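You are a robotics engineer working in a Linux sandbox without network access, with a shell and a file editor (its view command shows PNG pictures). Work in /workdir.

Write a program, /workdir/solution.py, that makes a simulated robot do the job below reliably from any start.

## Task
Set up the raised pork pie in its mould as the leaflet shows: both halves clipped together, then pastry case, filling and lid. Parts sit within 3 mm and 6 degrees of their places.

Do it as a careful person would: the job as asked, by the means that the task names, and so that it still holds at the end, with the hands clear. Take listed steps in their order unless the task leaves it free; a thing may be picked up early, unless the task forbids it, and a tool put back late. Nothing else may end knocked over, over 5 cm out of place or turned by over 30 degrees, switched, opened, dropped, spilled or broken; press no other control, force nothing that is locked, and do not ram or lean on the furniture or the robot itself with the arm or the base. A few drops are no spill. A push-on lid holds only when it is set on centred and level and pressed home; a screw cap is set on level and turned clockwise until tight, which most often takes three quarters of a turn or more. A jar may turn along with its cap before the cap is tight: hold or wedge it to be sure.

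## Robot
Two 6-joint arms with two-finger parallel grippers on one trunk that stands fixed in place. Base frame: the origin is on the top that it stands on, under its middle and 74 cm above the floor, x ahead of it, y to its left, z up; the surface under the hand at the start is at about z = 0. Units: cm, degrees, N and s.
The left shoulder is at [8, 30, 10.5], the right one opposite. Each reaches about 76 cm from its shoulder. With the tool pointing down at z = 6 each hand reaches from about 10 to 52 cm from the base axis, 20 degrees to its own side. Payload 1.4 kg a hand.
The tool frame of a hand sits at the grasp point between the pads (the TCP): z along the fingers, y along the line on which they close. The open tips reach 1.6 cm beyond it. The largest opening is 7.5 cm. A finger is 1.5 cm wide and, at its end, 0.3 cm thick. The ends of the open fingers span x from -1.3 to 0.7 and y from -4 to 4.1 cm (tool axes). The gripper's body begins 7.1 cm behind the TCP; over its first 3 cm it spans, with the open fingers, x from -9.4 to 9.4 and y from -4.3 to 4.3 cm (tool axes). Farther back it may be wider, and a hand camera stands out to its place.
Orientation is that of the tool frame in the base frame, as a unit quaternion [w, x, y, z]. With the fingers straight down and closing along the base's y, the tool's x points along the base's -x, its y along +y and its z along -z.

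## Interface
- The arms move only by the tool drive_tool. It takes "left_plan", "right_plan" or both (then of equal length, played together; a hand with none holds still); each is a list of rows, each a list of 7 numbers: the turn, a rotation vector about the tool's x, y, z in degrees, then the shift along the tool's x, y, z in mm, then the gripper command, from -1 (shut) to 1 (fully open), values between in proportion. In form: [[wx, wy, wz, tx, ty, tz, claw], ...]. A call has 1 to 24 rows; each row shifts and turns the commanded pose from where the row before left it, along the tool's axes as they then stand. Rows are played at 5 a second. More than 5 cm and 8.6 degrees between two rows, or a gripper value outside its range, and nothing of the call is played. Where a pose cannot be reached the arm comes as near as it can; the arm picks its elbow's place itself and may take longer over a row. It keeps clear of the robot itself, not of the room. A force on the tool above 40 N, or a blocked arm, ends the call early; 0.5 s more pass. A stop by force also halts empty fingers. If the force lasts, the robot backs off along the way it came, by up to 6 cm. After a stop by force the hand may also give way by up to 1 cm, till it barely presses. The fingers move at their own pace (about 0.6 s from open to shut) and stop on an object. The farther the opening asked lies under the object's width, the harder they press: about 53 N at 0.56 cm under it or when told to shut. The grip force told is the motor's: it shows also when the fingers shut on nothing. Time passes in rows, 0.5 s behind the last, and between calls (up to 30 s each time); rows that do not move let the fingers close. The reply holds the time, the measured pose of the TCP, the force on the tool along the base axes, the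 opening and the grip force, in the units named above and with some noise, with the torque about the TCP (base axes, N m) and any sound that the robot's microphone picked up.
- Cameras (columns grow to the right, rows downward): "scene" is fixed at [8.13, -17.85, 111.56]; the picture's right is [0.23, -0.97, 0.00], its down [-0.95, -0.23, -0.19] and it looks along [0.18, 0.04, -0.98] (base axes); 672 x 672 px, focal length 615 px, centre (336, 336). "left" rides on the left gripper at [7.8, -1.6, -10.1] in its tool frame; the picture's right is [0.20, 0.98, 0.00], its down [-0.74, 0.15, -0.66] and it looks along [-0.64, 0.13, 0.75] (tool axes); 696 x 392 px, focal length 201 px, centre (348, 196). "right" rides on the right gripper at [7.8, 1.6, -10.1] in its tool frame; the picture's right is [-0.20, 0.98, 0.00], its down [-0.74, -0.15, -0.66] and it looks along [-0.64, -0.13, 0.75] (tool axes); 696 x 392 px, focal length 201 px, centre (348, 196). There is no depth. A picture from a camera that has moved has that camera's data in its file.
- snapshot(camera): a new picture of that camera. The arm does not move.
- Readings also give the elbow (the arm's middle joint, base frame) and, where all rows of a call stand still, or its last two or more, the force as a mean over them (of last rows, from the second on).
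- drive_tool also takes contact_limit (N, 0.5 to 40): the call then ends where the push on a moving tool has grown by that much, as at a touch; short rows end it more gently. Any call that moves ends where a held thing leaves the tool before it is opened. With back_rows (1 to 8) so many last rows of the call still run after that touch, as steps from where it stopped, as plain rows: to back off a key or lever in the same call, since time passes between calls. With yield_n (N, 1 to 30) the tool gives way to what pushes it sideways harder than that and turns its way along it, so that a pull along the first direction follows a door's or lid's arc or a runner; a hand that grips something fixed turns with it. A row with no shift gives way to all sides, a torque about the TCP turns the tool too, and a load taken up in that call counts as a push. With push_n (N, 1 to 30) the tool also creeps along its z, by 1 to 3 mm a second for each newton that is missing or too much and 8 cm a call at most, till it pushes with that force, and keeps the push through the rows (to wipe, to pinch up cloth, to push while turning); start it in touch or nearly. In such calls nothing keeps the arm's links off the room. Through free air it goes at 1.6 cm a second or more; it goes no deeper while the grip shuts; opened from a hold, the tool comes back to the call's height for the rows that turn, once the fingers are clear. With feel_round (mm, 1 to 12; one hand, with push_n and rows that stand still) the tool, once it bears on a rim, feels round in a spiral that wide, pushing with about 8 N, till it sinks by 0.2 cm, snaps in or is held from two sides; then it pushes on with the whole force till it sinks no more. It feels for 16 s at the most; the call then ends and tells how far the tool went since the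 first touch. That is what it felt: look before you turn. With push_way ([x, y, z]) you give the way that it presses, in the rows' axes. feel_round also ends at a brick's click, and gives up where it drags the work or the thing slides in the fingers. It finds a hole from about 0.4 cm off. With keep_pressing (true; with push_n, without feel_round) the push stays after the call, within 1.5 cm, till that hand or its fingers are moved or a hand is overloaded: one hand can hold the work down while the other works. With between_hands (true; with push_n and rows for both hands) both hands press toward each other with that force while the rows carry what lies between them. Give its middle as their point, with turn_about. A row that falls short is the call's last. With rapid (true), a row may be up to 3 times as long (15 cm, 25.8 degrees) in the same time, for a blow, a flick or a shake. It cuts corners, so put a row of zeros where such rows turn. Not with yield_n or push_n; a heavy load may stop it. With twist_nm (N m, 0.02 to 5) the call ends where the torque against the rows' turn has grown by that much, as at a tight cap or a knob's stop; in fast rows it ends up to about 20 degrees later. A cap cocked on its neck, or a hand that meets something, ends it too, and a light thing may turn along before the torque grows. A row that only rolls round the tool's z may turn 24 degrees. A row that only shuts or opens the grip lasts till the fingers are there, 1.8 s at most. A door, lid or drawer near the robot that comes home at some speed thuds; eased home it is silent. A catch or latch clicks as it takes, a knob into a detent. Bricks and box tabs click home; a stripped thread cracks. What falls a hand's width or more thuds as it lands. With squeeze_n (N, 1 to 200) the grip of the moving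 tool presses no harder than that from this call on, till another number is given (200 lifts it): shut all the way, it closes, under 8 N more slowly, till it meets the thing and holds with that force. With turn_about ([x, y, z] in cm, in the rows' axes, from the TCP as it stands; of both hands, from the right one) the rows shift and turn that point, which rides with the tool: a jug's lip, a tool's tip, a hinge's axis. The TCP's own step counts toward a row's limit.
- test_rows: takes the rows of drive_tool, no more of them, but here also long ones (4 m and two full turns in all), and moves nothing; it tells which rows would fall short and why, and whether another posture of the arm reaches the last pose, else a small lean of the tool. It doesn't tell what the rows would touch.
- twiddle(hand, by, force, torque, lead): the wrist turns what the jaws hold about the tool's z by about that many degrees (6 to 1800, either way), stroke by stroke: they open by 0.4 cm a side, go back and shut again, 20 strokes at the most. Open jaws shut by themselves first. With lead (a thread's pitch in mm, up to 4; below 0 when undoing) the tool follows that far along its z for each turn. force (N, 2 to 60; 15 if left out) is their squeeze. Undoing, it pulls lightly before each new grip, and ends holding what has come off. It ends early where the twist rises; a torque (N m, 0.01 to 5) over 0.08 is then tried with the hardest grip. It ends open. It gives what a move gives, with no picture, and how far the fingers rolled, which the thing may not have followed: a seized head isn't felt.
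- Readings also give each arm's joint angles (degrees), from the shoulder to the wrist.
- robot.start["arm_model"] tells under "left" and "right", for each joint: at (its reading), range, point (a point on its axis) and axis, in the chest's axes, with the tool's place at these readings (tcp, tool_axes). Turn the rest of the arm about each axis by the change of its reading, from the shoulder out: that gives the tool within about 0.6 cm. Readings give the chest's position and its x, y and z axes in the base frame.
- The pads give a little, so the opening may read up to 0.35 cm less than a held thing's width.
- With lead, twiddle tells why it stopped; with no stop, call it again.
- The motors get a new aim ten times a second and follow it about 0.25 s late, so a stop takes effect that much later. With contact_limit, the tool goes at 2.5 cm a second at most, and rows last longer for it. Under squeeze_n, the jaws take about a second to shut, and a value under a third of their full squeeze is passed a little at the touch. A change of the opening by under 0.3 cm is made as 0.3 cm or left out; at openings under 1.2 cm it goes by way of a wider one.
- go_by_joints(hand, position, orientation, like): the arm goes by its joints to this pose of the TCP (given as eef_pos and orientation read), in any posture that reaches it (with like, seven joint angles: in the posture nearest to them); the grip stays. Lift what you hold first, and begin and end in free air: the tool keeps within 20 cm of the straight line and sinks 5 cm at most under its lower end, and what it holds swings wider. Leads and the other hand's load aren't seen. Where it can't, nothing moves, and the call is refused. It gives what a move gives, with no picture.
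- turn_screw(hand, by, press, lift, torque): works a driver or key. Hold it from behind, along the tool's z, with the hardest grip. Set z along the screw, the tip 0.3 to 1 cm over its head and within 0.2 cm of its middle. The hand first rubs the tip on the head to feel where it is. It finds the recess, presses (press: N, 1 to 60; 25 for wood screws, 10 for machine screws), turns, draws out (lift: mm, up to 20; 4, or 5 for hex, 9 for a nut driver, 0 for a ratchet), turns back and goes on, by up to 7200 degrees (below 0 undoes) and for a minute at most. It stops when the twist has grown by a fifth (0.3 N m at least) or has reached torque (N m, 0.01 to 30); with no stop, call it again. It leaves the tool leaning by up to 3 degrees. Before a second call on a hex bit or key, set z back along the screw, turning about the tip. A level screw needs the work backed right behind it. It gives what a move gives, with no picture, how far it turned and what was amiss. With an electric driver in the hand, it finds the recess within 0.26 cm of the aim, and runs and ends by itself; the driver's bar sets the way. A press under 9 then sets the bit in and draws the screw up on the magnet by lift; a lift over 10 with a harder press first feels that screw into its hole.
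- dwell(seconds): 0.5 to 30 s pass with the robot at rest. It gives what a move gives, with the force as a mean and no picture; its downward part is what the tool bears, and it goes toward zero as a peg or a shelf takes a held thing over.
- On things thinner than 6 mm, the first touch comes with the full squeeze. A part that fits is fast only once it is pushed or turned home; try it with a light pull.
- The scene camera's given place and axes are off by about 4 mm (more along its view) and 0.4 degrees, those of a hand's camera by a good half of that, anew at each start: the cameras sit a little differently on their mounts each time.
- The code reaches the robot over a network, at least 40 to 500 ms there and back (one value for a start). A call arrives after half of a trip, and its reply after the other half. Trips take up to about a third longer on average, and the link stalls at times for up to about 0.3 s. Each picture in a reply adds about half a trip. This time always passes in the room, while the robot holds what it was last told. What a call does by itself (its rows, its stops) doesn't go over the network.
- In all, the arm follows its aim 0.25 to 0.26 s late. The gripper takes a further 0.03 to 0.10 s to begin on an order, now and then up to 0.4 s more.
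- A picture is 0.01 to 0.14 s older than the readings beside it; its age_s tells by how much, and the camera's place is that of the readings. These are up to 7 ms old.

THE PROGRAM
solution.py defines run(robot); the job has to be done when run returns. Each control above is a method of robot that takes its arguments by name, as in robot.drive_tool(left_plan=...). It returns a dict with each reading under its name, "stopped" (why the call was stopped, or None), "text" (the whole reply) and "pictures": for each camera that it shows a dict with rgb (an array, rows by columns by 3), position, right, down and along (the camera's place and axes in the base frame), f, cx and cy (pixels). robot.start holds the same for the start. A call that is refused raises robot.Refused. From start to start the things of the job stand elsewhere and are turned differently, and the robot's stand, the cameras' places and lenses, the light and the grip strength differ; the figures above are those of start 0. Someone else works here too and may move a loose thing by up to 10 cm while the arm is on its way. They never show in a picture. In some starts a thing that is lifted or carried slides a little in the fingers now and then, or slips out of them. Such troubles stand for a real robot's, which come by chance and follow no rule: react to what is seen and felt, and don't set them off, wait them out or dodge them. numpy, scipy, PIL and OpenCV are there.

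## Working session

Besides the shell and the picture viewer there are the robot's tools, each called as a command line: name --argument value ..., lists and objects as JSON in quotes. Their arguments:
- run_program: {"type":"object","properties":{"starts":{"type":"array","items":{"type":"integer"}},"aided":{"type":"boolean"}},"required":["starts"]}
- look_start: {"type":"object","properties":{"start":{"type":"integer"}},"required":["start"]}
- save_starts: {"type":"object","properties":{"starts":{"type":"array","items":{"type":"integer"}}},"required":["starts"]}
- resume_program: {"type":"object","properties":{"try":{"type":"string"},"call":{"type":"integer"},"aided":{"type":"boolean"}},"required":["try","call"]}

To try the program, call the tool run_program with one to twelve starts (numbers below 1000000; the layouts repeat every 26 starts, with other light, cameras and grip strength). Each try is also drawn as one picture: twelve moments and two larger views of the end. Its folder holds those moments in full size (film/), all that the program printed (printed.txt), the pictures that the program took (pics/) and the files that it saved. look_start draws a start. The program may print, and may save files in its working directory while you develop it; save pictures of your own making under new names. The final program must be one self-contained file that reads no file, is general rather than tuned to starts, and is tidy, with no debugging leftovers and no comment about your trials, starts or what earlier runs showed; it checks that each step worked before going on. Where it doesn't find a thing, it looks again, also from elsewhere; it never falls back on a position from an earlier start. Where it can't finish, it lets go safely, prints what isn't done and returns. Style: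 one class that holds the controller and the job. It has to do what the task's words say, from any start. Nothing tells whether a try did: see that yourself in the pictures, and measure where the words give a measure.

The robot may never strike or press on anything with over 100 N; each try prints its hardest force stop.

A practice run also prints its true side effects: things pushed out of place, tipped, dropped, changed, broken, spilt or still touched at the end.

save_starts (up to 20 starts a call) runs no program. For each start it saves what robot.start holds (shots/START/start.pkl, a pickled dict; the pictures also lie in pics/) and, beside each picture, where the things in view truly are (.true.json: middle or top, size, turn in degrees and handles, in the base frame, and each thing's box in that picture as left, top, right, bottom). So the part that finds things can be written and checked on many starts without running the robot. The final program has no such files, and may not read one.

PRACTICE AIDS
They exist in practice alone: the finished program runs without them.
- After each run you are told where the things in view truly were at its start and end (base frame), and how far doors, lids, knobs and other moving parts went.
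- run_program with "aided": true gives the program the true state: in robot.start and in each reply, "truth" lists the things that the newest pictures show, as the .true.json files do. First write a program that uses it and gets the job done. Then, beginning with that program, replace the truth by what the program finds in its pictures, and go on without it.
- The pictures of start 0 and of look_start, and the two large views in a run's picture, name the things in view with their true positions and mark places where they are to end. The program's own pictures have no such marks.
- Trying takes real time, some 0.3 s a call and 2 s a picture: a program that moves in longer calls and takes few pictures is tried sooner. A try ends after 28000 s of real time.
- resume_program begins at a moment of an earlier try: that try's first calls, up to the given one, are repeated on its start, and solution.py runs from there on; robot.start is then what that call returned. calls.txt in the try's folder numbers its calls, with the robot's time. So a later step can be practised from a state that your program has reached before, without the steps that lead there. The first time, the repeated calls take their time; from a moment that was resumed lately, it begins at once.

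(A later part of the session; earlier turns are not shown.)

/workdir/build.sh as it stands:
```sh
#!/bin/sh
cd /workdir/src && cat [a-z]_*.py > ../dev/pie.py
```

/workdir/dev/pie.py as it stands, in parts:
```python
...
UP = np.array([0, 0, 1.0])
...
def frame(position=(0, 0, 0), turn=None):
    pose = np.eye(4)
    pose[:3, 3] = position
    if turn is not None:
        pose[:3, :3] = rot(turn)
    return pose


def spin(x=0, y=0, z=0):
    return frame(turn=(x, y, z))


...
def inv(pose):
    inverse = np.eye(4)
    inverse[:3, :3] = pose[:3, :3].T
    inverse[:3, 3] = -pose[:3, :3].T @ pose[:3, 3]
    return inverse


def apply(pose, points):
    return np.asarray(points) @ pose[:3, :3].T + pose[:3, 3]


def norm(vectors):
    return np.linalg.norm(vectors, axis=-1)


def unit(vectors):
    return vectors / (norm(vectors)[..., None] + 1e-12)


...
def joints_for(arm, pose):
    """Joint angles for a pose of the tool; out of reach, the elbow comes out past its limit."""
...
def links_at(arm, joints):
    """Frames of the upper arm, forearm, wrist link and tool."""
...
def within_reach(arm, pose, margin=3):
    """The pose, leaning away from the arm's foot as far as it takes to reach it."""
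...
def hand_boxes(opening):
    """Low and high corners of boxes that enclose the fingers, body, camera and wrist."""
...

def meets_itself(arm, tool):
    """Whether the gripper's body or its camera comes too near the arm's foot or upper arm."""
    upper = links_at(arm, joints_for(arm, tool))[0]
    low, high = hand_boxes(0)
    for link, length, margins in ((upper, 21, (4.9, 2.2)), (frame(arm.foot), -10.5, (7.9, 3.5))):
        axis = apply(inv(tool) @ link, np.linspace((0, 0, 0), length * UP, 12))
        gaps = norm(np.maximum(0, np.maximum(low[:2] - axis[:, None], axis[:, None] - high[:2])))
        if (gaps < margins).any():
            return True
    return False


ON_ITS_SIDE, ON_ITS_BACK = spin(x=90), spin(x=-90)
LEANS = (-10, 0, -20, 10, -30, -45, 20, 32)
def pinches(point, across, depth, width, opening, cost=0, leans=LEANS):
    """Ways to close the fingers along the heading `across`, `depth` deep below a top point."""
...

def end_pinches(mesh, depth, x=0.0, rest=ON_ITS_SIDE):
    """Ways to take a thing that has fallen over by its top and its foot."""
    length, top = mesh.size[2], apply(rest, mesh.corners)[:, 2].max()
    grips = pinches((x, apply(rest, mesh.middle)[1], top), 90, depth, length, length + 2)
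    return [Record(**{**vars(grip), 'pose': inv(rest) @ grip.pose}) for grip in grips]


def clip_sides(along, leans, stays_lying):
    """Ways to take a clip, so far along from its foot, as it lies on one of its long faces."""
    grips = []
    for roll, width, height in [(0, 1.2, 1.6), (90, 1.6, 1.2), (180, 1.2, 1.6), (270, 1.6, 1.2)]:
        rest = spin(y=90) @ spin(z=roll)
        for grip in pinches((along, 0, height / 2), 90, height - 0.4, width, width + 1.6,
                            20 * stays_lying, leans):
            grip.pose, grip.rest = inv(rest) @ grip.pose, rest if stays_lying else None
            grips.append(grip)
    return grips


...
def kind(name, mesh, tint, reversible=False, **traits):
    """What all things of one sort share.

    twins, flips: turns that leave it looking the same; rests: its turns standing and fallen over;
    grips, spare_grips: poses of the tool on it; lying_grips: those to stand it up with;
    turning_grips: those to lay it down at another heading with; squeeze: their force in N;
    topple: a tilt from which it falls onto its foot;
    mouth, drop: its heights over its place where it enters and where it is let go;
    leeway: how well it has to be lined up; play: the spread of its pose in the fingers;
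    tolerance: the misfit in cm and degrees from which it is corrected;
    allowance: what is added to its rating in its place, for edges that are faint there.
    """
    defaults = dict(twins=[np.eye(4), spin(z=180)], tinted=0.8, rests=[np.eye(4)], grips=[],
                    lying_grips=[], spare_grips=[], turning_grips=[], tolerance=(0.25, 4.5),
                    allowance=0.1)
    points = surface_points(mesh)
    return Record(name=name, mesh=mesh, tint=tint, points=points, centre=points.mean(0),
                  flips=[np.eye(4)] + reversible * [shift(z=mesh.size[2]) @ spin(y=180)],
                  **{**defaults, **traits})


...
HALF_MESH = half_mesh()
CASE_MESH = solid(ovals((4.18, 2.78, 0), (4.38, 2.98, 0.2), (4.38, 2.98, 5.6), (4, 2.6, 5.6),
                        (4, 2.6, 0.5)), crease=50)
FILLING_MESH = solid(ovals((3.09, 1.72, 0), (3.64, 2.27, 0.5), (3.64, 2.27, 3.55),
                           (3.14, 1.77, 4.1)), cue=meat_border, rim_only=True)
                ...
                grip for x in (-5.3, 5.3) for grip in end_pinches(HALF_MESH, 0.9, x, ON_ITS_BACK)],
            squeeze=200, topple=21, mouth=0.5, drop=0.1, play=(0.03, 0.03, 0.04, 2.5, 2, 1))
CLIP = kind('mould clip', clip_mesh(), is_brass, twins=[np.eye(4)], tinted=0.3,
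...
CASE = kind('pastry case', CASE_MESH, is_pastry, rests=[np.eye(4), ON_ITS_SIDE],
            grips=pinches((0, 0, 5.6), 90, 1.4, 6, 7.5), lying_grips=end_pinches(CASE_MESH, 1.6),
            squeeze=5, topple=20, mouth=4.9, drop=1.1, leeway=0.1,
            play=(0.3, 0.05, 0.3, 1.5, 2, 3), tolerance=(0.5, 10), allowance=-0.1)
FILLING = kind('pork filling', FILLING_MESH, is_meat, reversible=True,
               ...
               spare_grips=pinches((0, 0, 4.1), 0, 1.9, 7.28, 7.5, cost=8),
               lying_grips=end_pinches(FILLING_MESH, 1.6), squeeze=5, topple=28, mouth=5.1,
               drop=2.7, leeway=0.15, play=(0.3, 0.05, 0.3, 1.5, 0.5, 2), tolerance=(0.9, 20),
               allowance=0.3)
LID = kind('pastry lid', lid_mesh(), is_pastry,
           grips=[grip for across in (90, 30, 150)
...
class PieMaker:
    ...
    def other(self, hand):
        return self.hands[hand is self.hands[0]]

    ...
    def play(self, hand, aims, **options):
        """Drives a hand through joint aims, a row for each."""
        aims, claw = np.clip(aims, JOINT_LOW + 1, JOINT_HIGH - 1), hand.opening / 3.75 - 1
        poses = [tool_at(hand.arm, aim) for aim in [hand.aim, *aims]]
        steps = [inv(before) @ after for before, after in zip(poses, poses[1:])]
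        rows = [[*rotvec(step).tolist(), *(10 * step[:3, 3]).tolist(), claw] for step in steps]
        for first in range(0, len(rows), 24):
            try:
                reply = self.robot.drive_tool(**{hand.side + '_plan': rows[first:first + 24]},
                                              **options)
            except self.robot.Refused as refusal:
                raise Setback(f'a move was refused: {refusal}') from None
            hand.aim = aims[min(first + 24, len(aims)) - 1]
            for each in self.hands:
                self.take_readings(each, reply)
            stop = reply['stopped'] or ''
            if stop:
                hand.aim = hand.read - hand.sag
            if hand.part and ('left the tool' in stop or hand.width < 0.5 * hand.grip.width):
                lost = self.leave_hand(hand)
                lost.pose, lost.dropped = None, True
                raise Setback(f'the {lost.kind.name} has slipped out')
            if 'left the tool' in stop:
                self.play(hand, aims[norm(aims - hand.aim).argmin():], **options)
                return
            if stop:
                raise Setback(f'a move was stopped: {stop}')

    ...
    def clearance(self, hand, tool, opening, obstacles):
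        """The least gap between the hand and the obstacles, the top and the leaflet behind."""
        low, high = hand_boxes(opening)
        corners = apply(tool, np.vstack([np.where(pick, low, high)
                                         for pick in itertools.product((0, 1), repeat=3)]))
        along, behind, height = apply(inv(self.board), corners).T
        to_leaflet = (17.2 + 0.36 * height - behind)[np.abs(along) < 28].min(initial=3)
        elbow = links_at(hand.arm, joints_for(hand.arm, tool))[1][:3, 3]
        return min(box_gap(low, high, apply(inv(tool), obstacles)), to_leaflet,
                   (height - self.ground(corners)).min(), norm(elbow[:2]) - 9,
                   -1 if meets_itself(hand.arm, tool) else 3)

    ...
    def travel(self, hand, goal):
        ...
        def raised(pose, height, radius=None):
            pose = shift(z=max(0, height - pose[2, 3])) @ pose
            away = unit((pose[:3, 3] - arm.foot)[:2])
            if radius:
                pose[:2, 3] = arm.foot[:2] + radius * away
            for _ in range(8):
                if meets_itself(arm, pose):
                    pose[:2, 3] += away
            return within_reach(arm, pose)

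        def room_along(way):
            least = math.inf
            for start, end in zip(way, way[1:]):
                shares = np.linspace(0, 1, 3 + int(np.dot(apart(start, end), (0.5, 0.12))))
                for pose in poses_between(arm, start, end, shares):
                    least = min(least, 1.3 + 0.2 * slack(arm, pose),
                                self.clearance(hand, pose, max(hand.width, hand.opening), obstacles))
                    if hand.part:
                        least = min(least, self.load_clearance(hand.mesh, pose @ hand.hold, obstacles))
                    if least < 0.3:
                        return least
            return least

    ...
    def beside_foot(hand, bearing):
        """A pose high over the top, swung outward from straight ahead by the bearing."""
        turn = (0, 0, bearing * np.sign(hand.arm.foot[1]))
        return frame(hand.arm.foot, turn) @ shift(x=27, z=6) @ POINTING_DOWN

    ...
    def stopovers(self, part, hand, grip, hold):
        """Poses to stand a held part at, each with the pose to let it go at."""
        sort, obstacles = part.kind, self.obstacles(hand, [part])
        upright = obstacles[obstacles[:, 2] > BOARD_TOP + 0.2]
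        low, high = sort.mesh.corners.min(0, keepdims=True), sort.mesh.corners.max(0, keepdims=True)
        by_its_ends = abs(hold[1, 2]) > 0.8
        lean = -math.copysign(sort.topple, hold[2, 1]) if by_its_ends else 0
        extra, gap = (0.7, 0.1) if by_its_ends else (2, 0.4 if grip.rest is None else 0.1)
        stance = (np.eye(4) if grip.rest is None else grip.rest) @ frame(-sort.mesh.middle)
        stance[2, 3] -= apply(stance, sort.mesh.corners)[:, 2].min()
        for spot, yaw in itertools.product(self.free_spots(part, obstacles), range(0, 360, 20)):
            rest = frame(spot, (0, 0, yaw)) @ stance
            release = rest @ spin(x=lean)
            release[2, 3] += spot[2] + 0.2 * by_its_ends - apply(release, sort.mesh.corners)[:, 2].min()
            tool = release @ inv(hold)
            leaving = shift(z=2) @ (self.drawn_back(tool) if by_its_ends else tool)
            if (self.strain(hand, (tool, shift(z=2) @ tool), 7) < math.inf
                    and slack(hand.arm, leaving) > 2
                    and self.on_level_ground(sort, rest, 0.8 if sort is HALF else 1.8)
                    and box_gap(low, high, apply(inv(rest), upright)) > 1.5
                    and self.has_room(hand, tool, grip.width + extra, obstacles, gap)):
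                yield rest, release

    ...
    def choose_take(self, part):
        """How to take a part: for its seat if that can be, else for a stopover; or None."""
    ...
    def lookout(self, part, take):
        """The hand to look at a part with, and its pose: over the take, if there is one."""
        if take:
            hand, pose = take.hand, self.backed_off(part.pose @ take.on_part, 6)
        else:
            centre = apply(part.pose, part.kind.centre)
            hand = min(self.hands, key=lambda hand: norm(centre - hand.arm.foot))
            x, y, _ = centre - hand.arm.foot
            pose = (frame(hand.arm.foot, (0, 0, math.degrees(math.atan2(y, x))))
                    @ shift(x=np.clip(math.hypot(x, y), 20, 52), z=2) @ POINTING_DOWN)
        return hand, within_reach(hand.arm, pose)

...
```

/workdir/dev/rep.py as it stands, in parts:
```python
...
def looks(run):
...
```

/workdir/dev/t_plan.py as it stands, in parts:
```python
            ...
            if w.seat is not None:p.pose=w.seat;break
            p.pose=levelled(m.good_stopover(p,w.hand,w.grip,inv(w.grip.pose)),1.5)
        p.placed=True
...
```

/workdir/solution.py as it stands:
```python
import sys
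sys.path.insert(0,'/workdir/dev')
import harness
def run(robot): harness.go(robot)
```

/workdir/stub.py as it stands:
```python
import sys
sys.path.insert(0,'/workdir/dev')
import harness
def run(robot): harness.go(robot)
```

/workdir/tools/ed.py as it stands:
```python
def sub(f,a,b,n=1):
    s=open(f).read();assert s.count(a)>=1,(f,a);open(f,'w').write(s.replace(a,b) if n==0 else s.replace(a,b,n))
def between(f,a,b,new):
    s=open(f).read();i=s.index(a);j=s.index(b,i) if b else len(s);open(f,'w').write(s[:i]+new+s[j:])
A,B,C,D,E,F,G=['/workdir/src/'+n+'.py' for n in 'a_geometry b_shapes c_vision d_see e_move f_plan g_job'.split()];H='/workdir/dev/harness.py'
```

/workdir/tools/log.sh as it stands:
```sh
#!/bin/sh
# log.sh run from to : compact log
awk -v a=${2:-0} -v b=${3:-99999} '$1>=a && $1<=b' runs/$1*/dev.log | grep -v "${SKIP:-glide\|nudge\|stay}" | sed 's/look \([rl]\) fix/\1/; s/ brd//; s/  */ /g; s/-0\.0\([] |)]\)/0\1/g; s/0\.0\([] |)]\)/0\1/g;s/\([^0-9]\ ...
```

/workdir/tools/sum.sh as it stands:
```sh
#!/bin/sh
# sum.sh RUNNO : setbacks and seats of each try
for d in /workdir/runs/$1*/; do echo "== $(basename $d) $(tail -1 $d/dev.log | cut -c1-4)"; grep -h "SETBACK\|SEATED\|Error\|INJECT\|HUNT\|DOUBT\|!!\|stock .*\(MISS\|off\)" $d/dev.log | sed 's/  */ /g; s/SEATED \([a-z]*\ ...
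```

```bash
cd /workdir; PYTHONPATH=tools python3 - <<'EOF'
from ed import *
between(B,"def meets_itself","ON_ITS_SIDE, ON",'''def self_gap(arm, tool):
    """How much nearer the gripper's body and its camera may come to the arm's upper link or foot."""
    upper = links_at(arm, joints_for(arm, tool))[0]
    low, high = hand_boxes(0)
    spares = []
    for link, length, margins in ((upper, 21, (4.9, 2.2)), (frame(arm.foot), -10.5, (8.2, 3.7))):
        axis = apply(inv(tool) @ link, np.linspace((0, 0, 0), length * UP, 12))
        gaps = norm(np.maximum(0, np.maximum(low[:2] - axis[:, None], axis[:, None] - high[:2])))
        spares.append((gaps - margins).min())
    return min(spares)


''')
sub(E,"-1 if meets_itself(hand.arm, tool) else 3)","0.05 + 0.5 * self_gap(hand.arm, tool))")
sub(E,"if meets_itself(arm, pose):","if self_gap(arm, pose) < 1:")
sub(E,"""            if stop:
                hand.aim = hand.read - hand.sag""","""            if stop or 'short by' in reply['text']:
                hand.aim = hand.read - hand.sag""")
between(B,"def end_pinches","def clip_sides",'''def end_pinches(mesh, depth, x=0.0, rest=ON_ITS_SIDE, stays_lying=False):
    """Ways to take a thing that has fallen over by its top and its foot."""
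    length, top = mesh.size[2], apply(rest, mesh.corners)[:, 2].max()
    grips = pinches((x, apply(rest, mesh.middle)[1], top), 90, depth, length, length + 2,
                    20 * stays_lying, LEANS + (40,) * stays_lying)
    for grip in grips:
        grip.pose, grip.rest = inv(rest) @ grip.pose, rest if stays_lying else None
    return grips


''')
sub(B,"""            squeeze=200, topple=21""","""            turning_grips=end_pinches(HALF_MESH, 0.9, stays_lying=True),
            squeeze=200, topple=21""")
sub(B,"""lying_grips=end_pinches(CASE_MESH, 1.6),
""","""lying_grips=end_pinches(CASE_MESH, 1.6),
            turning_grips=end_pinches(CASE_MESH, 1.6, stays_lying=True),
""")
sub(B,"""lying_grips=end_pinches(FILLING_MESH, 1.6), squeeze=5, topple=28, mouth=5.1,
               drop=2.7, leeway=0.15, play=(0.3, 0.05, 0.3, 1.5, 0.5, 2), tolerance=(0.9, 20),
               allowance=0.3)""","""lying_grips=end_pinches(FILLING_MESH, 1.6),
               turning_grips=end_pinches(FILLING_MESH, 1.6, stays_lying=True),
               squeeze=5, topple=28, mouth=5.1, drop=2.7, leeway=0.15,
               play=(0.3, 0.05, 0.3, 1.5, 0.5, 2), tolerance=(0.9, 20), allowance=0.3)""")
sub(B,"turning_grips: those to lay it down at another heading with","turning_grips: those to lay it down elsewhere with")
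sub(F,"by_its_ends = abs(hold[1, 2]) > 0.8","by_its_ends = grip.rest is None and abs(hold[1, 2]) > 0.8")
EOF
./build.sh; cd dev; export OMP_NUM_THREADS=1; cat > /tmp/t1.py <<'EOF'
import sys;sys.path.insert(0,'/workdir/dev')
from rep import *
import time
for call,m,h,v,T,s in looks('040_start106'):
    if call==274:break
o=m.other(h);o.pose=m.beside_foot(o,100);o.read=joints_for(o.arm,o.pose)
p=m.parts[5];rng=np.random.default_rng(0)
for k in range(14):
    p.fell=None;p.pose=frame((*rng.normal(0,.5,2)*(k>0),0))@m.board@frame((15.28,-15.21,2.27),(90,-.9,-.9))@spin(y=rng.normal(0,6)*(k>0))
    t0=time.time();t=m.choose_take(p)
    print(p.pose[:3,3],t and (t.cost,t.grip.rest is None,joints_for(t.hand.arm,p.pose@t.on_part).round(),self_gap(t.hand.arm,p.pose@t.on_part),self_gap(t.hand.arm,m.lookout(p,t)[1])),'%.1fs'%(time.time()-t0))
EOF
python3 /tmp/t1.py | sed 's/np.float64//g'; sed -i 's/^            p.pose=levelled(m.good_stopover(p,w.hand,w.grip,inv(w.grip.pose)),1.5)/            q=m.good_stopover(p,w.hand,w.grip,inv(w.grip.pose));p.pose=levelled(q,1.5) if w.grip.rest is None else q;p.left_at,p.fell=p.pose,None/' t_plan.py; (python3 t_plan.py $(seq 0 12) > /tmp/p1.txt & python3 t_plan.py $(seq 13 25) > /tmp/p2.txt; wait); cat /tmp/p?.txt
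```

```text
[ 13.13 -41.43   2.27] ((39.485172891223606), False, array([-84.,  16., 127.,  76., -12.,   6.]), (0.5584412418350846), (0.03475355553422643)) 0.1s
[ 13.19 -41.7    2.27] ((30.012837376420983), False, array([-77.,   9., 128.,  74.,  -7.,  11.]), (0.4325998487142897), (0.4352275274414299)) 0.4s
[ 13.79 -40.96   2.27] ((33.99449387106359), False, array([-79.,  15., 127.,  76., -11.,  13.]), (0.5777527807041993), (0.1732928773644704)) 0.1s
[ 12.5  -41.75   2.27] ((39.71010458780435), False, array([-85.,  16., 126.,  77., -11.,   5.]), (0.8867773798340486), (0.29623185416208164)) 0.1s
[ 11.97 -41.54   2.27] ((34.19765292725778), False, array([-85.,  15., 127.,  77.,  -9.,  11.]), (0.3245787215407798), (-0.11732089924611877)) 0.1s
[ 12.77 -41.71   2.27] ((39.49551831884545), False, array([-86.,  16., 127.,  76., -12.,   6.]), (0.5923676690803794), (0.058977352419793405)) 0.1s
[ 13.34 -40.91   2.27] ((34.24159042697178), False, array([-79.,  15., 127.,  77.,  -9.,  11.]), (0.42082047344476115), (-0.02466959620216036)) 0.1s
[ 13.82 -41.77   2.27] ((29.987092204511), False, array([-76.,  10., 127.,  74.,  -7.,  12.]), (0.6177958233555296), (0.5805065072014828)) 0.5s
[ 13.59 -41.39   2.27] ((34.13860967511714), False, array([-80.,  16., 127.,  77., -10.,  12.]), (0.7117928830757121), (0.2836624119836646)) 0.1s
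[ 12.67 -41.66   2.27] ((39.732507582418755), False, array([-84.,  16., 126.,  77., -11.,   5.]), (0.9154274205744217), (0.32437473245184867)) 0.1s
[ 12.63 -41.54   2.27] ((39.53264790854462), False, array([-86.,  16., 127.,  77., -12.,   6.]), (0.570424107087558), (0.054832002031454774)) 0.1s
[ 13.41 -41.33   2.27] ((39.561800771366904), False, array([-82.,  16., 126.,  77., -12.,   6.]), (0.6960551364785381), (0.1454838934244962)) 0.1s
[ 12.81 -41.5    2.27] ((30.061757360167388), False, array([-77.,   9., 128.,  74.,  -5.,   9.]), (0.47020359198350015), (0.492703585667162)) 0.5s
[ 13.88 -42.06   2.27] ((5.371285303523519), True, array([-72.,   0., 130.,  70.,  -4.,  10.]), (0.7242362489857421), (1.4604830944874991)) 0.1s
0 0s half:r2 half:r2 clip:r3 clip:r3 case:r4 filling:r1* filling:r3 lid:r2
1 0s half:l4 half:l2 clip:r2 clip:r1* clip:l3 case:r2 filling:r2 lid:r2
2 1s half:r2 half:r2 clip:r4 clip:r3 case:r3 filling:r30* filling:r1* filling:r4 lid:r2
3 0s half:r2 half:r4 clip:r3 clip:r3 case:r3 filling:r3* filling:r3 lid:r2
4 0s half:r2 half:r3 clip:r4 clip:r3 case:r5 filling:r1* filling:r4 lid:r2
5 0s half:r2 half:r3 clip:r4 clip:r2 case:r3 filling:r1* filling:r3 lid:r2
6 0s half:l2 half:l4 clip:l3 clip:r1* clip:r5 case:r3 filling:r3 lid:r2
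7 1s half:l2 half:r4 clip:r2 clip:r1* clip:r3 case:r2 filling:r2* filling:r2 lid:r2
8 0s half:r2 half:r2 clip:r4 clip:r3 case:r3 filling:r11* filling:r3 lid:r2
9 0s half:l2 half:l4 clip:l3 clip:r1* clip:l4 case:r3 filling:r1* filling:r3 lid:r2
10 0s half:r2 half:r2 clip:r4 clip:r3 case:r4 filling:r3 lid:r2
11 0s half:r2 half:r2 clip:r3 clip:r3 case:r3 filling:r1* filling:r4 lid:r2
12 0s half:r2 half:r4 clip:r3 clip:r3 case:r3 filling:r1* filling:r3 lid:r2
13 0s half:r4 half:r2 clip:r4 clip:r3 case:r4 filling:r1* filling:r4 lid:r2
14 0s half:r2 half:r2 clip:r3 clip:r3 case:r3 filling:r5 lid:r2
15 1s half:l2 half:l2 clip:l3 clip:r1* clip:l4 case:r5 filling:r1* filling:r3 lid:r2
16 0s half:r2 half:r2 clip:r3 clip:r3 case:r4 filling:r16* filling:r3 lid:r2
17 0s half:l3 half:l10 clip:r3 clip:r1* clip:l3 case:r4 filling:r1* filling:r3 lid:r2
18 0s half:l2 half:l9 clip:r3 clip:r1* clip:l3 case:r4 filling:r1* filling:r3 lid:r2
19 0s half:l2 half:l2 clip:l3 clip:r1* clip:l4 case:r3 filling:r1* filling:r3 lid:r2
20 0s half:r4 half:r2 clip:r4 clip:r3 case:r4 filling:r2* filling:r3 lid:r2
21 1s half:l1* half:r2 half:r5 clip:r3 clip:r1* clip:l3 case:r4 filling:r1* filling:r3 lid:r2
22 0s half:r2 half:r2 clip:r3 clip:r3 case:r4 filling:r1* filling:r3 lid:r2
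23 0s half:l3 half:l4 clip:r3 clip:r1* clip:l3 case:r3 filling:r2* filling:l3 lid:r2
24 0s half:r1* half:r2 half:r3 clip:r4 clip:r3 case:r4 filling:r1* filling:r3 lid:r2
25 0s half:r2 half:r2 clip:r4 clip:r3 case:r5 filling:r1* filling:r3 lid:r2
```

```bash
cd /workdir; PYTHONPATH=tools python3 - <<'EOF'
from ed import *
sub(B,"ON_ITS_SIDE, ON",'''def clear_of_itself(arm, pose):
    """The pose, moved out from the arm's foot till the hand is clear of the arm, and in reach."""
    away = frame(unit((pose[:3, 3] - arm.foot) * (1, 1, 0)))
    for _ in range(8):
        if self_gap(arm, pose) < 1:
            pose = away @ pose
    return within_reach(arm, pose)


ON_ITS_SIDE, ON''')
between(E,"            away = unit((pose[:3, 3] - arm.foot)[:2])","        def room_along",'''            if radius:
                pose[:2, 3] = arm.foot[:2] + radius * unit((pose[:3, 3] - arm.foot)[:2])
            return clear_of_itself(arm, pose)

''')
sub(F,"return hand, within_reach(hand.arm, pose)","return hand, clear_of_itself(hand.arm, pose)")
EOF
./build.sh; grep -n "meets_itself" dev/*.py | grep -v pie_old; cp stub.py solution.py
```

```text
(no output)
```

run_program --starts '[106,111,125,128,110,112]' --aided true

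```text
start 106: the program ran to its end; ended at 850 s after 271 calls; force stops 0; side effects: none; picture: runs/042_start106/film.png
truly, at the start (base frame, cm): mould half middle [25.6, -2.9, 4.1], turned 14.0 degrees; mould half middle [39.4, -14.7, 4.1], turned -178.0 degrees; mould clip middle [19.5, -14.0, 4.3], turned -90.0 degrees; mould clip middle [19.5, -40.0, 4.3], turned -90.0 degrees; pastry case middle [40.7, -39.8, 4.3], turned 7.0 degrees; pork filling middle [11.6, -42.1, 2.3], turned 89.0 degrees; pastry lid middle [28.5, -47.0, 3.7], turned -90.0 degrees; mould base middle [29.0, -27.0, 1.9], turned -90.0 degrees; red prep board middle [29.0, -27.0, 1.8], turned -90.0 degrees
truly, at the end (base frame, cm): mould half middle [27.3, -27.0, 4.4], turned 90.0 degrees; mould half middle [30.6, -26.9, 4.4], turned -90.0 degrees; mould clip middle [28.9, -33.0, 4.6], turned -90.0 degrees; mould clip middle [28.9, -20.7, 4.6], turned 90.0 degrees; pastry case middle [29.0, -27.0, 5.0], turned 90.0 degrees; pork filling middle [11.6, -42.1, 2.3], turned 89.0 degrees; pastry lid middle [28.5, -47.0, 3.7], turned -90.0 degrees; mould base middle [29.0, -27.0, 1.9], turned -90.0 degrees; red prep board middle [29.0, -27.0, 1.8], turned -90.0 degrees
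Setback: the mould half has slipped out.
Setback: the mould clip has slipped out.
Setback: the hand cannot be lined up.
Setback: the hand cannot be lined up.
Setback: the hand cannot be lined up.
FAILED RuntimeError('too many setbacks')

start 111: the program ran to its end; ended at 872 s after 336 calls; force stops 0; side effects: none; picture: runs/042_start111/film.png
truly, at the start (base frame, cm): mould half middle [26.4, 23.6, 4.1], turned -142.0 degrees; mould half middle [40.1, 11.4, 4.1], turned -125.0 degrees; mould clip middle [19.5, 11.0, 4.3], turned -90.0 degrees; mould clip middle [19.5, -15.0, 4.3], turned -90.0 degrees; pastry case middle [41.1, -15.1, 4.3], turned -10.0 degrees; pork filling middle [20.8, -31.3, 3.2], turned -105.0 degrees; pastry lid middle [28.5, -22.0, 3.7], turned -90.0 degrees; pork pie leaflet middle [59.7, -6.5, 13.3], turned -88.0 degrees; mould base middle [29.0, -2.0, 1.9], turned -90.0 degrees; red prep board middle [29.0, -2.0, 1.8], turned -90.0 degrees
truly, at the end (base frame, cm): mould half middle [30.6, -2.0, 4.4], turned -90.0 degrees; mould half middle [27.3, -2.0, 4.4], turned 90.0 degrees; mould clip middle [29.0, -8.1, 4.6], turned -90.0 degrees; mould clip middle [29.0, 4.1, 4.6], turned 90.0 degrees; pastry case middle [29.0, -2.0, 5.0], turned 91.0 degrees; pork filling middle [28.9, -2.0, 4.8], turned 90.0 degrees; pastry lid middle [29.1, -2.0, 8.6], turned -90.0 degrees
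The mould clip is 0.2 cm and 1 degrees off its place.
Setback: the pork filling has slipped out.
The pie is set up.

start 125: the program ran to its end; ended at 1508 s after 531 calls; force stops 0; side effects: none; picture: runs/042_start125/film.png
truly, at the start (base frame, cm): mould half middle [40.7, 24.9, 1.7], turned 168.0 degrees; mould half middle [44.1, 9.3, 4.1], turned -177.0 degrees; mould clip middle [24.5, 6.0, 4.3], turned -90.0 degrees; mould clip middle [24.5, -20.0, 4.3], turned -90.0 degrees; pastry case middle [43.5, -27.0, 4.3], turned -90.0 degrees; pork filling middle [24.2, -14.4, 3.6], turned -3.0 degrees; pastry lid middle [33.5, -27.0, 3.7], turned -90.0 degrees; mould base middle [34.0, -7.0, 1.9], turned -90.0 degrees; red prep board middle [34.0, -7.0, 1.8], turned -90.0 degrees; pork pie leaflet middle [64.7, -11.9, 13.3], turned -95.0 degrees
truly, at the end (base frame, cm): mould half middle [35.8, -7.1, 4.4], turned -90.0 degrees; mould half middle [32.4, -7.1, 4.4], turned 90.0 degrees; mould clip middle [34.1, -13.3, 4.6], turned -89.0 degrees; mould clip middle [34.1, -1.0, 4.6], turned 90.0 degrees; pastry case middle [34.1, -7.0, 5.0], turned -90.0 degrees; pork filling middle [34.0, -7.0, 4.8], turned 91.0 degrees; pastry lid middle [34.1, -7.0, 8.6], turned -90.0 degrees
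Setback: the mould clip is not where it was.
Setback: the mould clip has slipped out.
Setback: the mould clip has slipped out.
Setback: the pastry lid has slipped out.
The pie is set up.

start 128: the program ran to its end; ended at 944 s after 338 calls; force stops 0; side effects: none; picture: runs/042_start128/film.png
truly, at the start (base frame, cm): mould half middle [25.0, -3.3, 2.5], turned -125.0 degrees; mould half middle [41.7, -13.0, 4.1], turned -90.0 degrees; mould clip middle [24.5, -19.0, 4.3], turned -90.0 degrees; mould clip middle [24.5, -45.0, 4.3], turned -90.0 degrees; pastry case middle [45.2, -38.4, 4.3], turned 75.0 degrees; pork filling middle [24.0, -56.4, 3.6], turned 26.0 degrees; pastry lid middle [33.5, -52.0, 3.7], turned -90.0 degrees; mould base middle [34.0, -32.0, 1.9], turned -90.0 degrees; red prep board middle [34.0, -32.0, 1.8], turned -90.0 degrees
truly, at the end (base frame, cm): mould half middle [35.6, -32.0, 4.4], turned -91.0 degrees; mould half middle [32.2, -32.1, 4.4], turned 90.0 degrees; mould clip middle [34.0, -25.9, 4.6], turned 89.0 degrees; mould clip middle [33.9, -38.2, 4.6], turned -90.0 degrees; pastry case middle [34.0, -32.0, 5.0], turned -90.0 degrees; pastry lid middle [34.0, -32.1, 8.6], turned -92.0 degrees
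The mould clip is 0.3 cm and 1 degrees off its place.
The pie is set up.

start 110: the program ran to its end; ended at 1044 s after 387 calls; force stops 0; side effects: none; picture: runs/042_start110/film.png
truly, at the start (base frame, cm): mould half middle [39.3, 27.6, 4.1], turned 98.0 degrees; mould half middle [47.5, 21.9, 4.1], turned 99.0 degrees; mould clip middle [24.5, 16.0, 4.3], turned -90.0 degrees; mould clip middle [24.5, -10.0, 4.3], turned -90.0 degrees; pastry case middle [45.7, -3.2, 4.3], turned -102.0 degrees; pork filling middle [24.2, -18.5, 3.6], turned -90.0 degrees; pastry lid middle [33.5, -17.0, 3.7], turned -90.0 degrees; mould base middle [34.0, 3.0, 1.9], turned -90.0 degrees; red prep board middle [34.0, 3.0, 1.8], turned -90.0 degrees; pork pie leaflet middle [64.3, -5.4, 13.3], turned -87.0 degrees
truly, at the end (base frame, cm): mould half middle [32.3, 3.1, 4.4], turned 89.0 degrees; mould half middle [35.8, 3.1, 4.4], turned -91.0 degrees; mould clip middle [33.9, -3.2, 4.6], turned -91.0 degrees; mould clip middle [34.1, 9.2, 4.6], turned 89.0 degrees; pastry case middle [34.1, 3.2, 5.0], turned -89.0 degrees; pastry lid middle [34.0, 3.1, 8.6], turned -89.0 degrees
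Setback: the pork filling is not where it was.
The pastry lid is 0.2 cm and 0 degrees off its place.
The pie is set up.

start 112: the program ran to its end; ended at 802 s after 335 calls; force stops 0; side effects: none; picture: runs/042_start112/film.png
truly, at the start (base frame, cm): mould half middle [32.0, -12.2, 4.1], turned 87.0 degrees; mould half middle [41.7, -13.0, 4.1], turned -90.0 degrees; mould clip middle [24.5, -19.0, 4.3], turned -90.0 degrees; mould clip middle [24.5, -45.0, 4.3], turned -90.0 degrees; pastry case middle [45.3, -25.3, 4.3], turned 163.0 degrees; pork filling middle [24.0, -62.5, 2.7], turned -158.0 degrees; pastry lid middle [33.5, -52.0, 3.7], turned -90.0 degrees; mould base middle [34.0, -32.0, 1.9], turned -90.0 degrees; red prep board middle [34.0, -32.0, 1.8], turned -90.0 degrees
truly, at the end (base frame, cm): mould half middle [35.6, -32.1, 4.4], turned -90.0 degrees; mould half middle [32.3, -32.0, 4.4], turned 90.0 degrees; mould clip middle [33.9, -26.0, 4.6], turned 90.0 degrees; mould clip middle [33.9, -38.2, 4.6], turned -90.0 degrees; pastry case middle [34.0, -31.9, 5.0], turned 90.0 degrees; pastry lid middle [34.0, -32.0, 8.6], turned -90.0 degrees; mould base middle [34.0, -32.0, 1.9], turned -90.0 degrees; red prep board middle [34.0, -32.0, 1.8], turned -90.0 degrees
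Setback: the pork filling is not where it was.
The pie is set up.
```

```bash
cd /workdir; SKIP="stay" W=200 tools/log.sh 042_start106 232 275
```

```text
232 r 1.15 .85
232 inspect filling .57 [15.08 -15.35 2.27|90 -.9 -.9] e(0 .1 0 -0 90/90)
232 take filling right 39.4 [-1.26 2.28 2.17|-79.4 28.9 -32.6] aside [-84. 15. 127. 76. -12. 6.]
233 glide r 1 [ 11. -40. 8.] miss [ .23 -.21 .37]
234 r .27 .88 filling .68/1.0[15.19 -15.27 -1.1] e(.1 -.1 0 -0 90/90)
235 !! right hand out of reach, approached as far as the arm can: row 2 (row 2: the arm would meet the robot's body; short by .4 cm and 0 degrees)
235 glide r 1 [ 11. -40. 5.] miss [ .05 -.24 3. ]
236 r .07 .88 filling .68/1.0[15.22 -15.26 -1.0] e(.1 -.1 0 0 90/90)
237 !! right hand out of reach, approached as far as the arm can: row 6 (row 6: the arm would meet the robot's body; short by .3 cm and 0 degrees)
237 nudge J2 5.80(-5.83) J3 3.40(-3.37) J4 -6.06(+6.06)
238 !! right hand out of reach, approached as far as the arm can: row 8 (row 8: the arm would meet the robot's body; short by .3 cm and 0 degrees)
238 nudge J2 5.83(-5.83) J3 3.37(-3.37) J4 -6.06(+6.06)
239 !! right hand out of reach, approached as far as the arm can: row 4 (row 4: the arm would meet the robot's body; short by .3 cm and 0 degrees)
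239 nudge J2 5.83(-5.85) J3 3.37(-3.35) J4 -6.06(+6.05)
240 r .03 .87 filling .68/1.0[15.23 -15.26 -1.0] e(.1 -.1 0 -0 90/90)
240 SETBACK the hand cannot be lined up
241 glide r 1 [ 11. -40. 11.] miss [ .04 -.12 -.08]
243 glide r 3 [-11. -51. 16.] miss [ .04 .32 -.12]
244 stock
244 take filling right 40.5 [-1.26 2.28 2.17|-79.4 28.9 -32.6] aside [-84. 16. 127. 76. -12. 6.]
246 glide r 3 [ 11. -42. 11.] miss [-.16 -.05 -.07]
247 r .08 .88
247 inspect filling .57 [15.15 -15.27 2.27|90 -.8 -.8] e(.1 0 0 -0 90/90)
247 take filling right 40.5 [-1.26 2.28 2.17|-79.4 28.9 -32.6] aside [-84. 15. 127. 76. -12. 6.]
248 glide r 1 [ 11. -40. 8.] miss [-.12 -.35 .47]
249 r .27 .88 filling .71/1.0[15.21 -15.25 -.9] e(.1 -.1 0 0 90/90)
250 !! right hand out of reach, approached as far as the arm can: row 3 (row 3: the arm would meet the robot's body; short by .5 cm and 0 degrees)
250 glide r 1 [ 11. -40. 5.] miss [-.24 -.38 2.95]
251 r .11 .88 filling .69/1.0[15.30 -15.24 -1.0] e(.1 -.2 0 -0 90/90)
252 !! right hand out of reach, approached as far as the arm can: row 5 (row 5: the arm would meet the robot's body; short by .3 cm and 0 degrees)
252 nudge J2 6.67(-6.64) J3 3.24(-3.08) J4 -5.44(+5.03) J5 -.91(-.57) J6 .00(+.22)
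253 nudge J2 7.30(-7.40) J3 2.83(-2.76) J4 -4.81(+4.77) J6 -2.28(+2.14)
254 nudge J2 7.48(-7.40) J3 2.73(-2.77) J4 -4.74(+4.79) J5 .00(-.17) J6 -2.37(+.57)
255 r .08 .88 filling .68/1.0[15.24 -15.24 -1.1] e(.1 -.1 0 -0 90/90)
255 SETBACK the hand cannot be lined up
256 !! right hand out of reach, approached as far as the arm can: row 5 (row 5: joint 4 at its end (1 is at the shoulder); short by .6 cm and 1.0 degrees)
256 glide r 1 [ 10. -40. 11.] miss [ .47 -.83 .37]
258 glide r 3 [-11. -51. 16.] miss [-.64 .56 .62]
259 stock
259 take filling right 41.5 [-1.26 2.28 2.17|-79.4 28.9 -32.6] aside [-84. 16. 127. 76. -12. 6.]
261 glide r 3 [ 11. -42. 11.] miss [-.4 -.03 .13]
262 r .11 .88
262 inspect filling .60 [15.14 -15.27 2.27|90 -.7 -.7] e(.1 0 0 0 90/90)
262 take filling right 41.5 [-1.26 2.28 2.17|-79.4 28.9 -32.6] aside [-84. 15. 127. 76. -12. 6.]
263 glide r 1 [ 11. -40. 8.] miss [-.35 -.27 .48]
264 r .28 .87 filling .72/1.0[15.20 -15.25 -.8] e(.1 -.1 0 0 90/90)
265 !! right hand out of reach, approached as far as the arm can: row 3 (row 3: the arm would meet the robot's body; short by .5 cm and 1.0 degrees)
265 glide r 1 [ 11. -40. 5.] miss [-.53 -.31 3.11]
266 r .08 .87 filling .73/1.0[15.27 -15.23 -.8] e(.1 -.1 0 0 90/90)
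267 !! right hand out of reach, approached as far as the arm can: row 5 (row 5: the arm would meet the robot's body; short by .3 cm and 0 degrees)
267 nudge J2 6.89(-7.07) J3 3.45(-2.83) J4 -6.07(+5.50) J5 -1.74(-.66) J6 .00(+.39)
268 nudge J2 7.00(-6.93) J3 2.85(-2.87) J4 -5.59(+5.63) J5 .78(-.77)
269 nudge J2 6.91(-6.91) J3 2.86(-2.86) J4 -5.63(+5.53) J5 .84(-.87)
270 r .08 .88 filling .69/1.0[15.24 -15.25 -1.1] e(.1 -.1 0 -0 90/90)
270 SETBACK the hand cannot be lined up
271 !! right hand out of reach, approached as far as the arm can: row 5 (row 5: joint 4 at its end (1 is at the shoulder); short by .6 cm and 1.0 degrees)
271 glide r 1 [ 11. -40. 11.] miss [ .52 -.99 .07]
271 Traceback (most recent call last):
```

```bash
cd /workdir; for s in 111 125 128 110 112; do W=200 tools/sum.sh 042_start$s; done
```

```text
== 042_start111 336 
 38 half s.60 .10 1.0 [-.02 -.09 .30|.1 -.2 179.1] T (0 -.05 0 -1/0)
 70 half s.58 .13 .7 [-.15 -.02 .30|.1 .1 -.6] T (-.1 .05 0 1/0) (0 -.05 0 0/0)
108 DOUBT moved half s.39 [-.37 .15 .30|0 0 .4]
108 SEATED clip False s.49 .22 .8 [5.93 .00 .30|0 0 .8] T (-.05 0 0 0/0)
116 half s.49 .09 1.6 [-.04 .03 .30|0 0 1.6] T (-.1 .05 0 -1/0) (0 -.05 0 0/0)
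124 clip s.53 .04 .6 [6.15 -.04 .30|0 0 -.6] T (-.05 0 0 0/0)
188 clip s.50 .11 1.0 [-6.07 .07 .30|0 0 179.0] T (-.05 0 0 0/0) (.05 0 0 0/0)
221 case s.64 .06 .8 [-.05 .02 .70|0 0 -179.2] T (0 0 0 1/0)
240 SETBACK the pork filling has slipped out
288 filling s.52 .12 .6 [-.10 -.06 1.20|0 0 .6] T (0 -.1 .1 0/0)
333 lid s.43 .05 .2 [-.01 .05 5.60|0 0 .2] TRUE hal(0 -.05 0 0/0) hal(0 -.05 0 0/0) cli(-.05 0 0 0/0) cli(.05 0 0 0/0) cas(0 0 0 1/0) fil(0 -.1 .1 0/0) lid(0 .1 .1 0/0)
== 042_start125 531 
 47 half s.50 .17 1.4 [-.12 -.14 .30|0 0 -178.6] T (0 -.05 0 1/0)
113 half s.48 .23 1.8 [-.17 .02 .30|.2 0 1.8] T (0 .05 0 2/0) (.1 -.05 0 1/0)
149 clip s.42 .06 1.0 [6.17 .06 .30|.1 0 1.0] T (.15 .1 0 1/0)
162 SETBACK the mould clip is not where it was
205 SETBACK the mould clip has slipped out
210 stock clip off [ . -. .] 85 (90, 90)
232 stock clip off [ . -1. .] 18 (90, 90)
259 stock clip off [ . -1. .] 80 (90, 90)
299 SETBACK the mould clip has slipped out
304 stock clip off [ . -. -.] -80 (90, 90)
370 clip s.57 .14 .9 [-6.03 .07 .30|0 0 -179.1] T (.15 .1 0 1/0) (.15 .1 0 0/0)
410 case s.61 .06 .8 [-.02 -.06 .70|0 0 179.2] T (0 0 0 0/0)
468 filling s.40 .17 1.0 [-.17 .00 1.20|0 0 -179.0] T (0 0 .1 1/0)
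483 SETBACK the pastry lid has slipped out
528 lid s.42 .08 .5 [-.04 .07 5.60|.1 .1 .4] TRUE hal(.1 .15 0 0/0) hal(.1 .05 0 0/0) cli(.15 .1 0 1/0) cli(.15 .1 0 0/0) cas(0 .1 0 0/0) fil(0 0 .1 1/0) lid(0 .1 .1 0/0)
== 042_start128 338 
 7 stock half off [ 1. -1. .] 0 (0, 0) half off [ 1. -2. -.] -1 (90, 90) clip off [ 1. -1. .] 2 (0, 0) clip off [ 1. -1. -.] 2 (0, 0) case off [ 1. -1. -.] 0 (0, 0) filling off [ 1. -2. -.] -2 (0, 0) 
 41 half s.44 .13 .3 [-.04 -.11 .30|-.1 -.4 179.8] T (.1 -.05 0 0/0)
 44 stock half off [ 1. -2. -.] -1 (90, 90) clip off [ 1. -1. .] 2 (0, 0) clip off [ 1. -1. -.] 2 (0, 0) case off [ 1. -1. -.] 0 (0, 0) filling off [ 1. -2. -.] -2 (0, 0) lid off [ 1. -1. -.] 0 (0, 0)
 72 stock half off [ 1. -2. .] -0 (0, 0) clip off [ 1. -1. .] 2 (0, 0) clip off [ 1. -1. -.] 2 (0, 0) case off [ 1. -1. -.] 0 (0, 0) filling off [ 1. -2. -.] -2 (0, 0) lid off [ 1. -1. -.] 0 (0, 0)
102 half s.39 .15 1.0 [-.11 .07 .30|0 0 1.0] T (0 .05 0 -1/0) (.1 -.15 0 -1/0)
105 stock clip off [ 1. -1. .] 2 (0, 0) clip off [ 1. -1. -.] 2 (0, 0) case off [ 1. -1. -.] 0 (0, 0) filling off [ 1. -2. -.] -2 (0, 0) lid off [ 1. -1. -.] 0 (0, 0)
142 SEATED clip False s.46 .35 1.3 [-5.85 -.18 .30|0 0 -178.7] T (.05 -.1 0 0/0)
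145 stock clip off [ 1. -2. .] 1 (0, 0) clip off [ 1. -1. -.] 2 (0, 0) case off [ 1. -1. -.] 0 (0, 0) filling off [ 1. -2. -.] -2 (0, 0) lid off [ 1. -1. -.] 0 (0, 0)
149 clip s.36 .12 2.6 [-6.10 -.11 .30|0 0 177.4] T (.05 -.1 0 0/0)
153 stock clip off [ 1. -1. -.] 2 (0, 0) case off [ 1. -1. -.] 0 (0, 0) filling off [ 1. -2. -.] -2 (0, 0) lid off [ 1. -1. -.] 0 (0, 0)
195 clip s.41 .11 0 [6.07 -.07 .30|0 0 0] T (.05 0 0 -1/0) (.05 -.1 0 0/0)
198 stock case off [ 1. -1. -.] 0 (0, 0) filling off [ 1. -2. -.] -2 (0, 0) lid off [ 1. -1. -.] 0 (0, 0)
233 case s.64 .10 .3 [-.01 -.09 .70|.2 -.1 .1] T (0 -.1 0 0/0)
236 stock filling off [ 1. -2. -.] -2 (0, 0) lid off [ 1. -1. -.] 0 (0, 0)
260 stock filling off [ 1. -1. -.] -2 (0, 0) lid off [ 1. -1. -.] 0 (0, 0)
299 DOUBT moved clip s.58 [6.50 -.15 .30|0 0 -.8]
299 filling s.31 .21 .2 [.20 -.05 1.20|0 0 -.2] T (.1 0 .1 0/0)
302 stock clip off [ 1. -2. -.] -1 (0, 0) lid off [ 1. -1. -.] 0 (0, 0)
305 clip s.37 .16 .1 [6.09 -.15 .30|0 0 .1] T (.05 0 0 -1/0) (.05 -.1 0 0/0)
308 stock lid off [ 1. -1. -.] 0 (0, 0)
335 lid s.42 .06 2.5 [.04 -.05 5.60|0 0 -2.5] TRUE hal(0 -.05 0 -1/0) hal(.1 -.15 0 0/0) cli(.05 0 0 -1/0) cli(.05 -.1 0 0/0) cas(0 0 0 0/0) fil(0 0 .1 0/0) lid(.1 0 .1 -2/0)
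== 042_start110 387 
 36 half s.62 .11 .5 [.01 -.10 .30|0 -.2 179.5] T (.1 -.05 0 -1/0)
 75 half s.59 .12 .6 [-.01 .11 .30|0 0 .6] T (.1 -.05 0 0/0) (0 .05 0 0/0)
114 clip s.67 .08 .4 [6.20 -.06 .30|.1 0 -.4] T (.05 -.1 0 -1/0)
188 clip s.65 .09 .9 [-6.24 -.00 .30|0 0 179.1] T (.05 -.1 0 -1/0) (-.05 0 0 0/0)
244 case s.66 .10 1.1 [-.07 -.07 .70|0 0 -178.9] T (0 0 0 1/0)
252 SETBACK the pork filling is not where it was
329 filling s.57 .58 2.0 [-.58 .04 1.20|0 .2 -178.0] T (-.4 0 .1 2/0)
364 SEATED lid False s.54 .21 .3 [-.19 .08 5.60|0 0 .3] T (-.2 .1 .1 1/0)
370 SEATED lid False s.52 .21 .4 [-.21 .05 5.60|0 0 .4] T (-.2 .1 .1 1/0)
384 lid s.50 .13 .3 [-.13 .01 5.60|0 0 .3] TRUE hal(-.1 -.05 0 -1/0) hal(-.1 .15 0 -1/0) cli(.05 -.1 0 -1/0) cli(-.05 .1 0 -1/0) cas(-.2 .1 0 1/0) lid(-.1 0 .1 1/0)
== 042_start112 335 
 38 half s.47 .21 .8 [.09 .19 .30|0 .1 .8] T (.1 .15 0 0/0)
 71 half s.43 .09 .6 [.01 .08 .30|0 0 -179.4] T (.1 .15 0 1/0) (.1 .05 0 1/0)
110 clip s.47 .15 .2 [-6.01 -.03 .30|0 0 179.8] T (.15 -.1 0 0/0)
145 clip s.43 .11 .1 [6.04 -.04 .30|0 .1 .1] T (.15 -.1 0 0/0) (-.05 -.1 0 0/0)
148 stock filling off [-. . -.] -0 (32, 22)
186 case s.65 .14 .3 [.01 -.14 .70|-.1 0 -179.7] T (0 -.2 0 0/0)
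189 stock filling off [-. . -.] -0 (32, 22)
196 SETBACK the pork filling is not where it was
200 stock filling off [-. . -.] 0 (32, 22)
285 DOUBT moved half s.54 [-.16 .19 .30|0 0 -172.7]
285 filling s.32 .35 1.2 [.14 -.33 1.20|0 0 1.2] T (0 -.3 .1 1/0)
291 half s.56 .08 .4 [.03 -.07 .30|0 0 179.6] T (.1 -.05 0 0/0) (0 -.05 0 0/0)
332 lid s.45 .03 0 [-.02 -.03 5.60|0 0 0] TRUE hal(.1 -.05 0 0/0) hal(0 -.05 0 0/0) cli(.15 -.1 0 0/0) cli(.05 -.1 0 0/0) cas(-.1 0 0 0/0) fil(0 -.2 .1 1/0) lid(0 0 .1 0/0)
```

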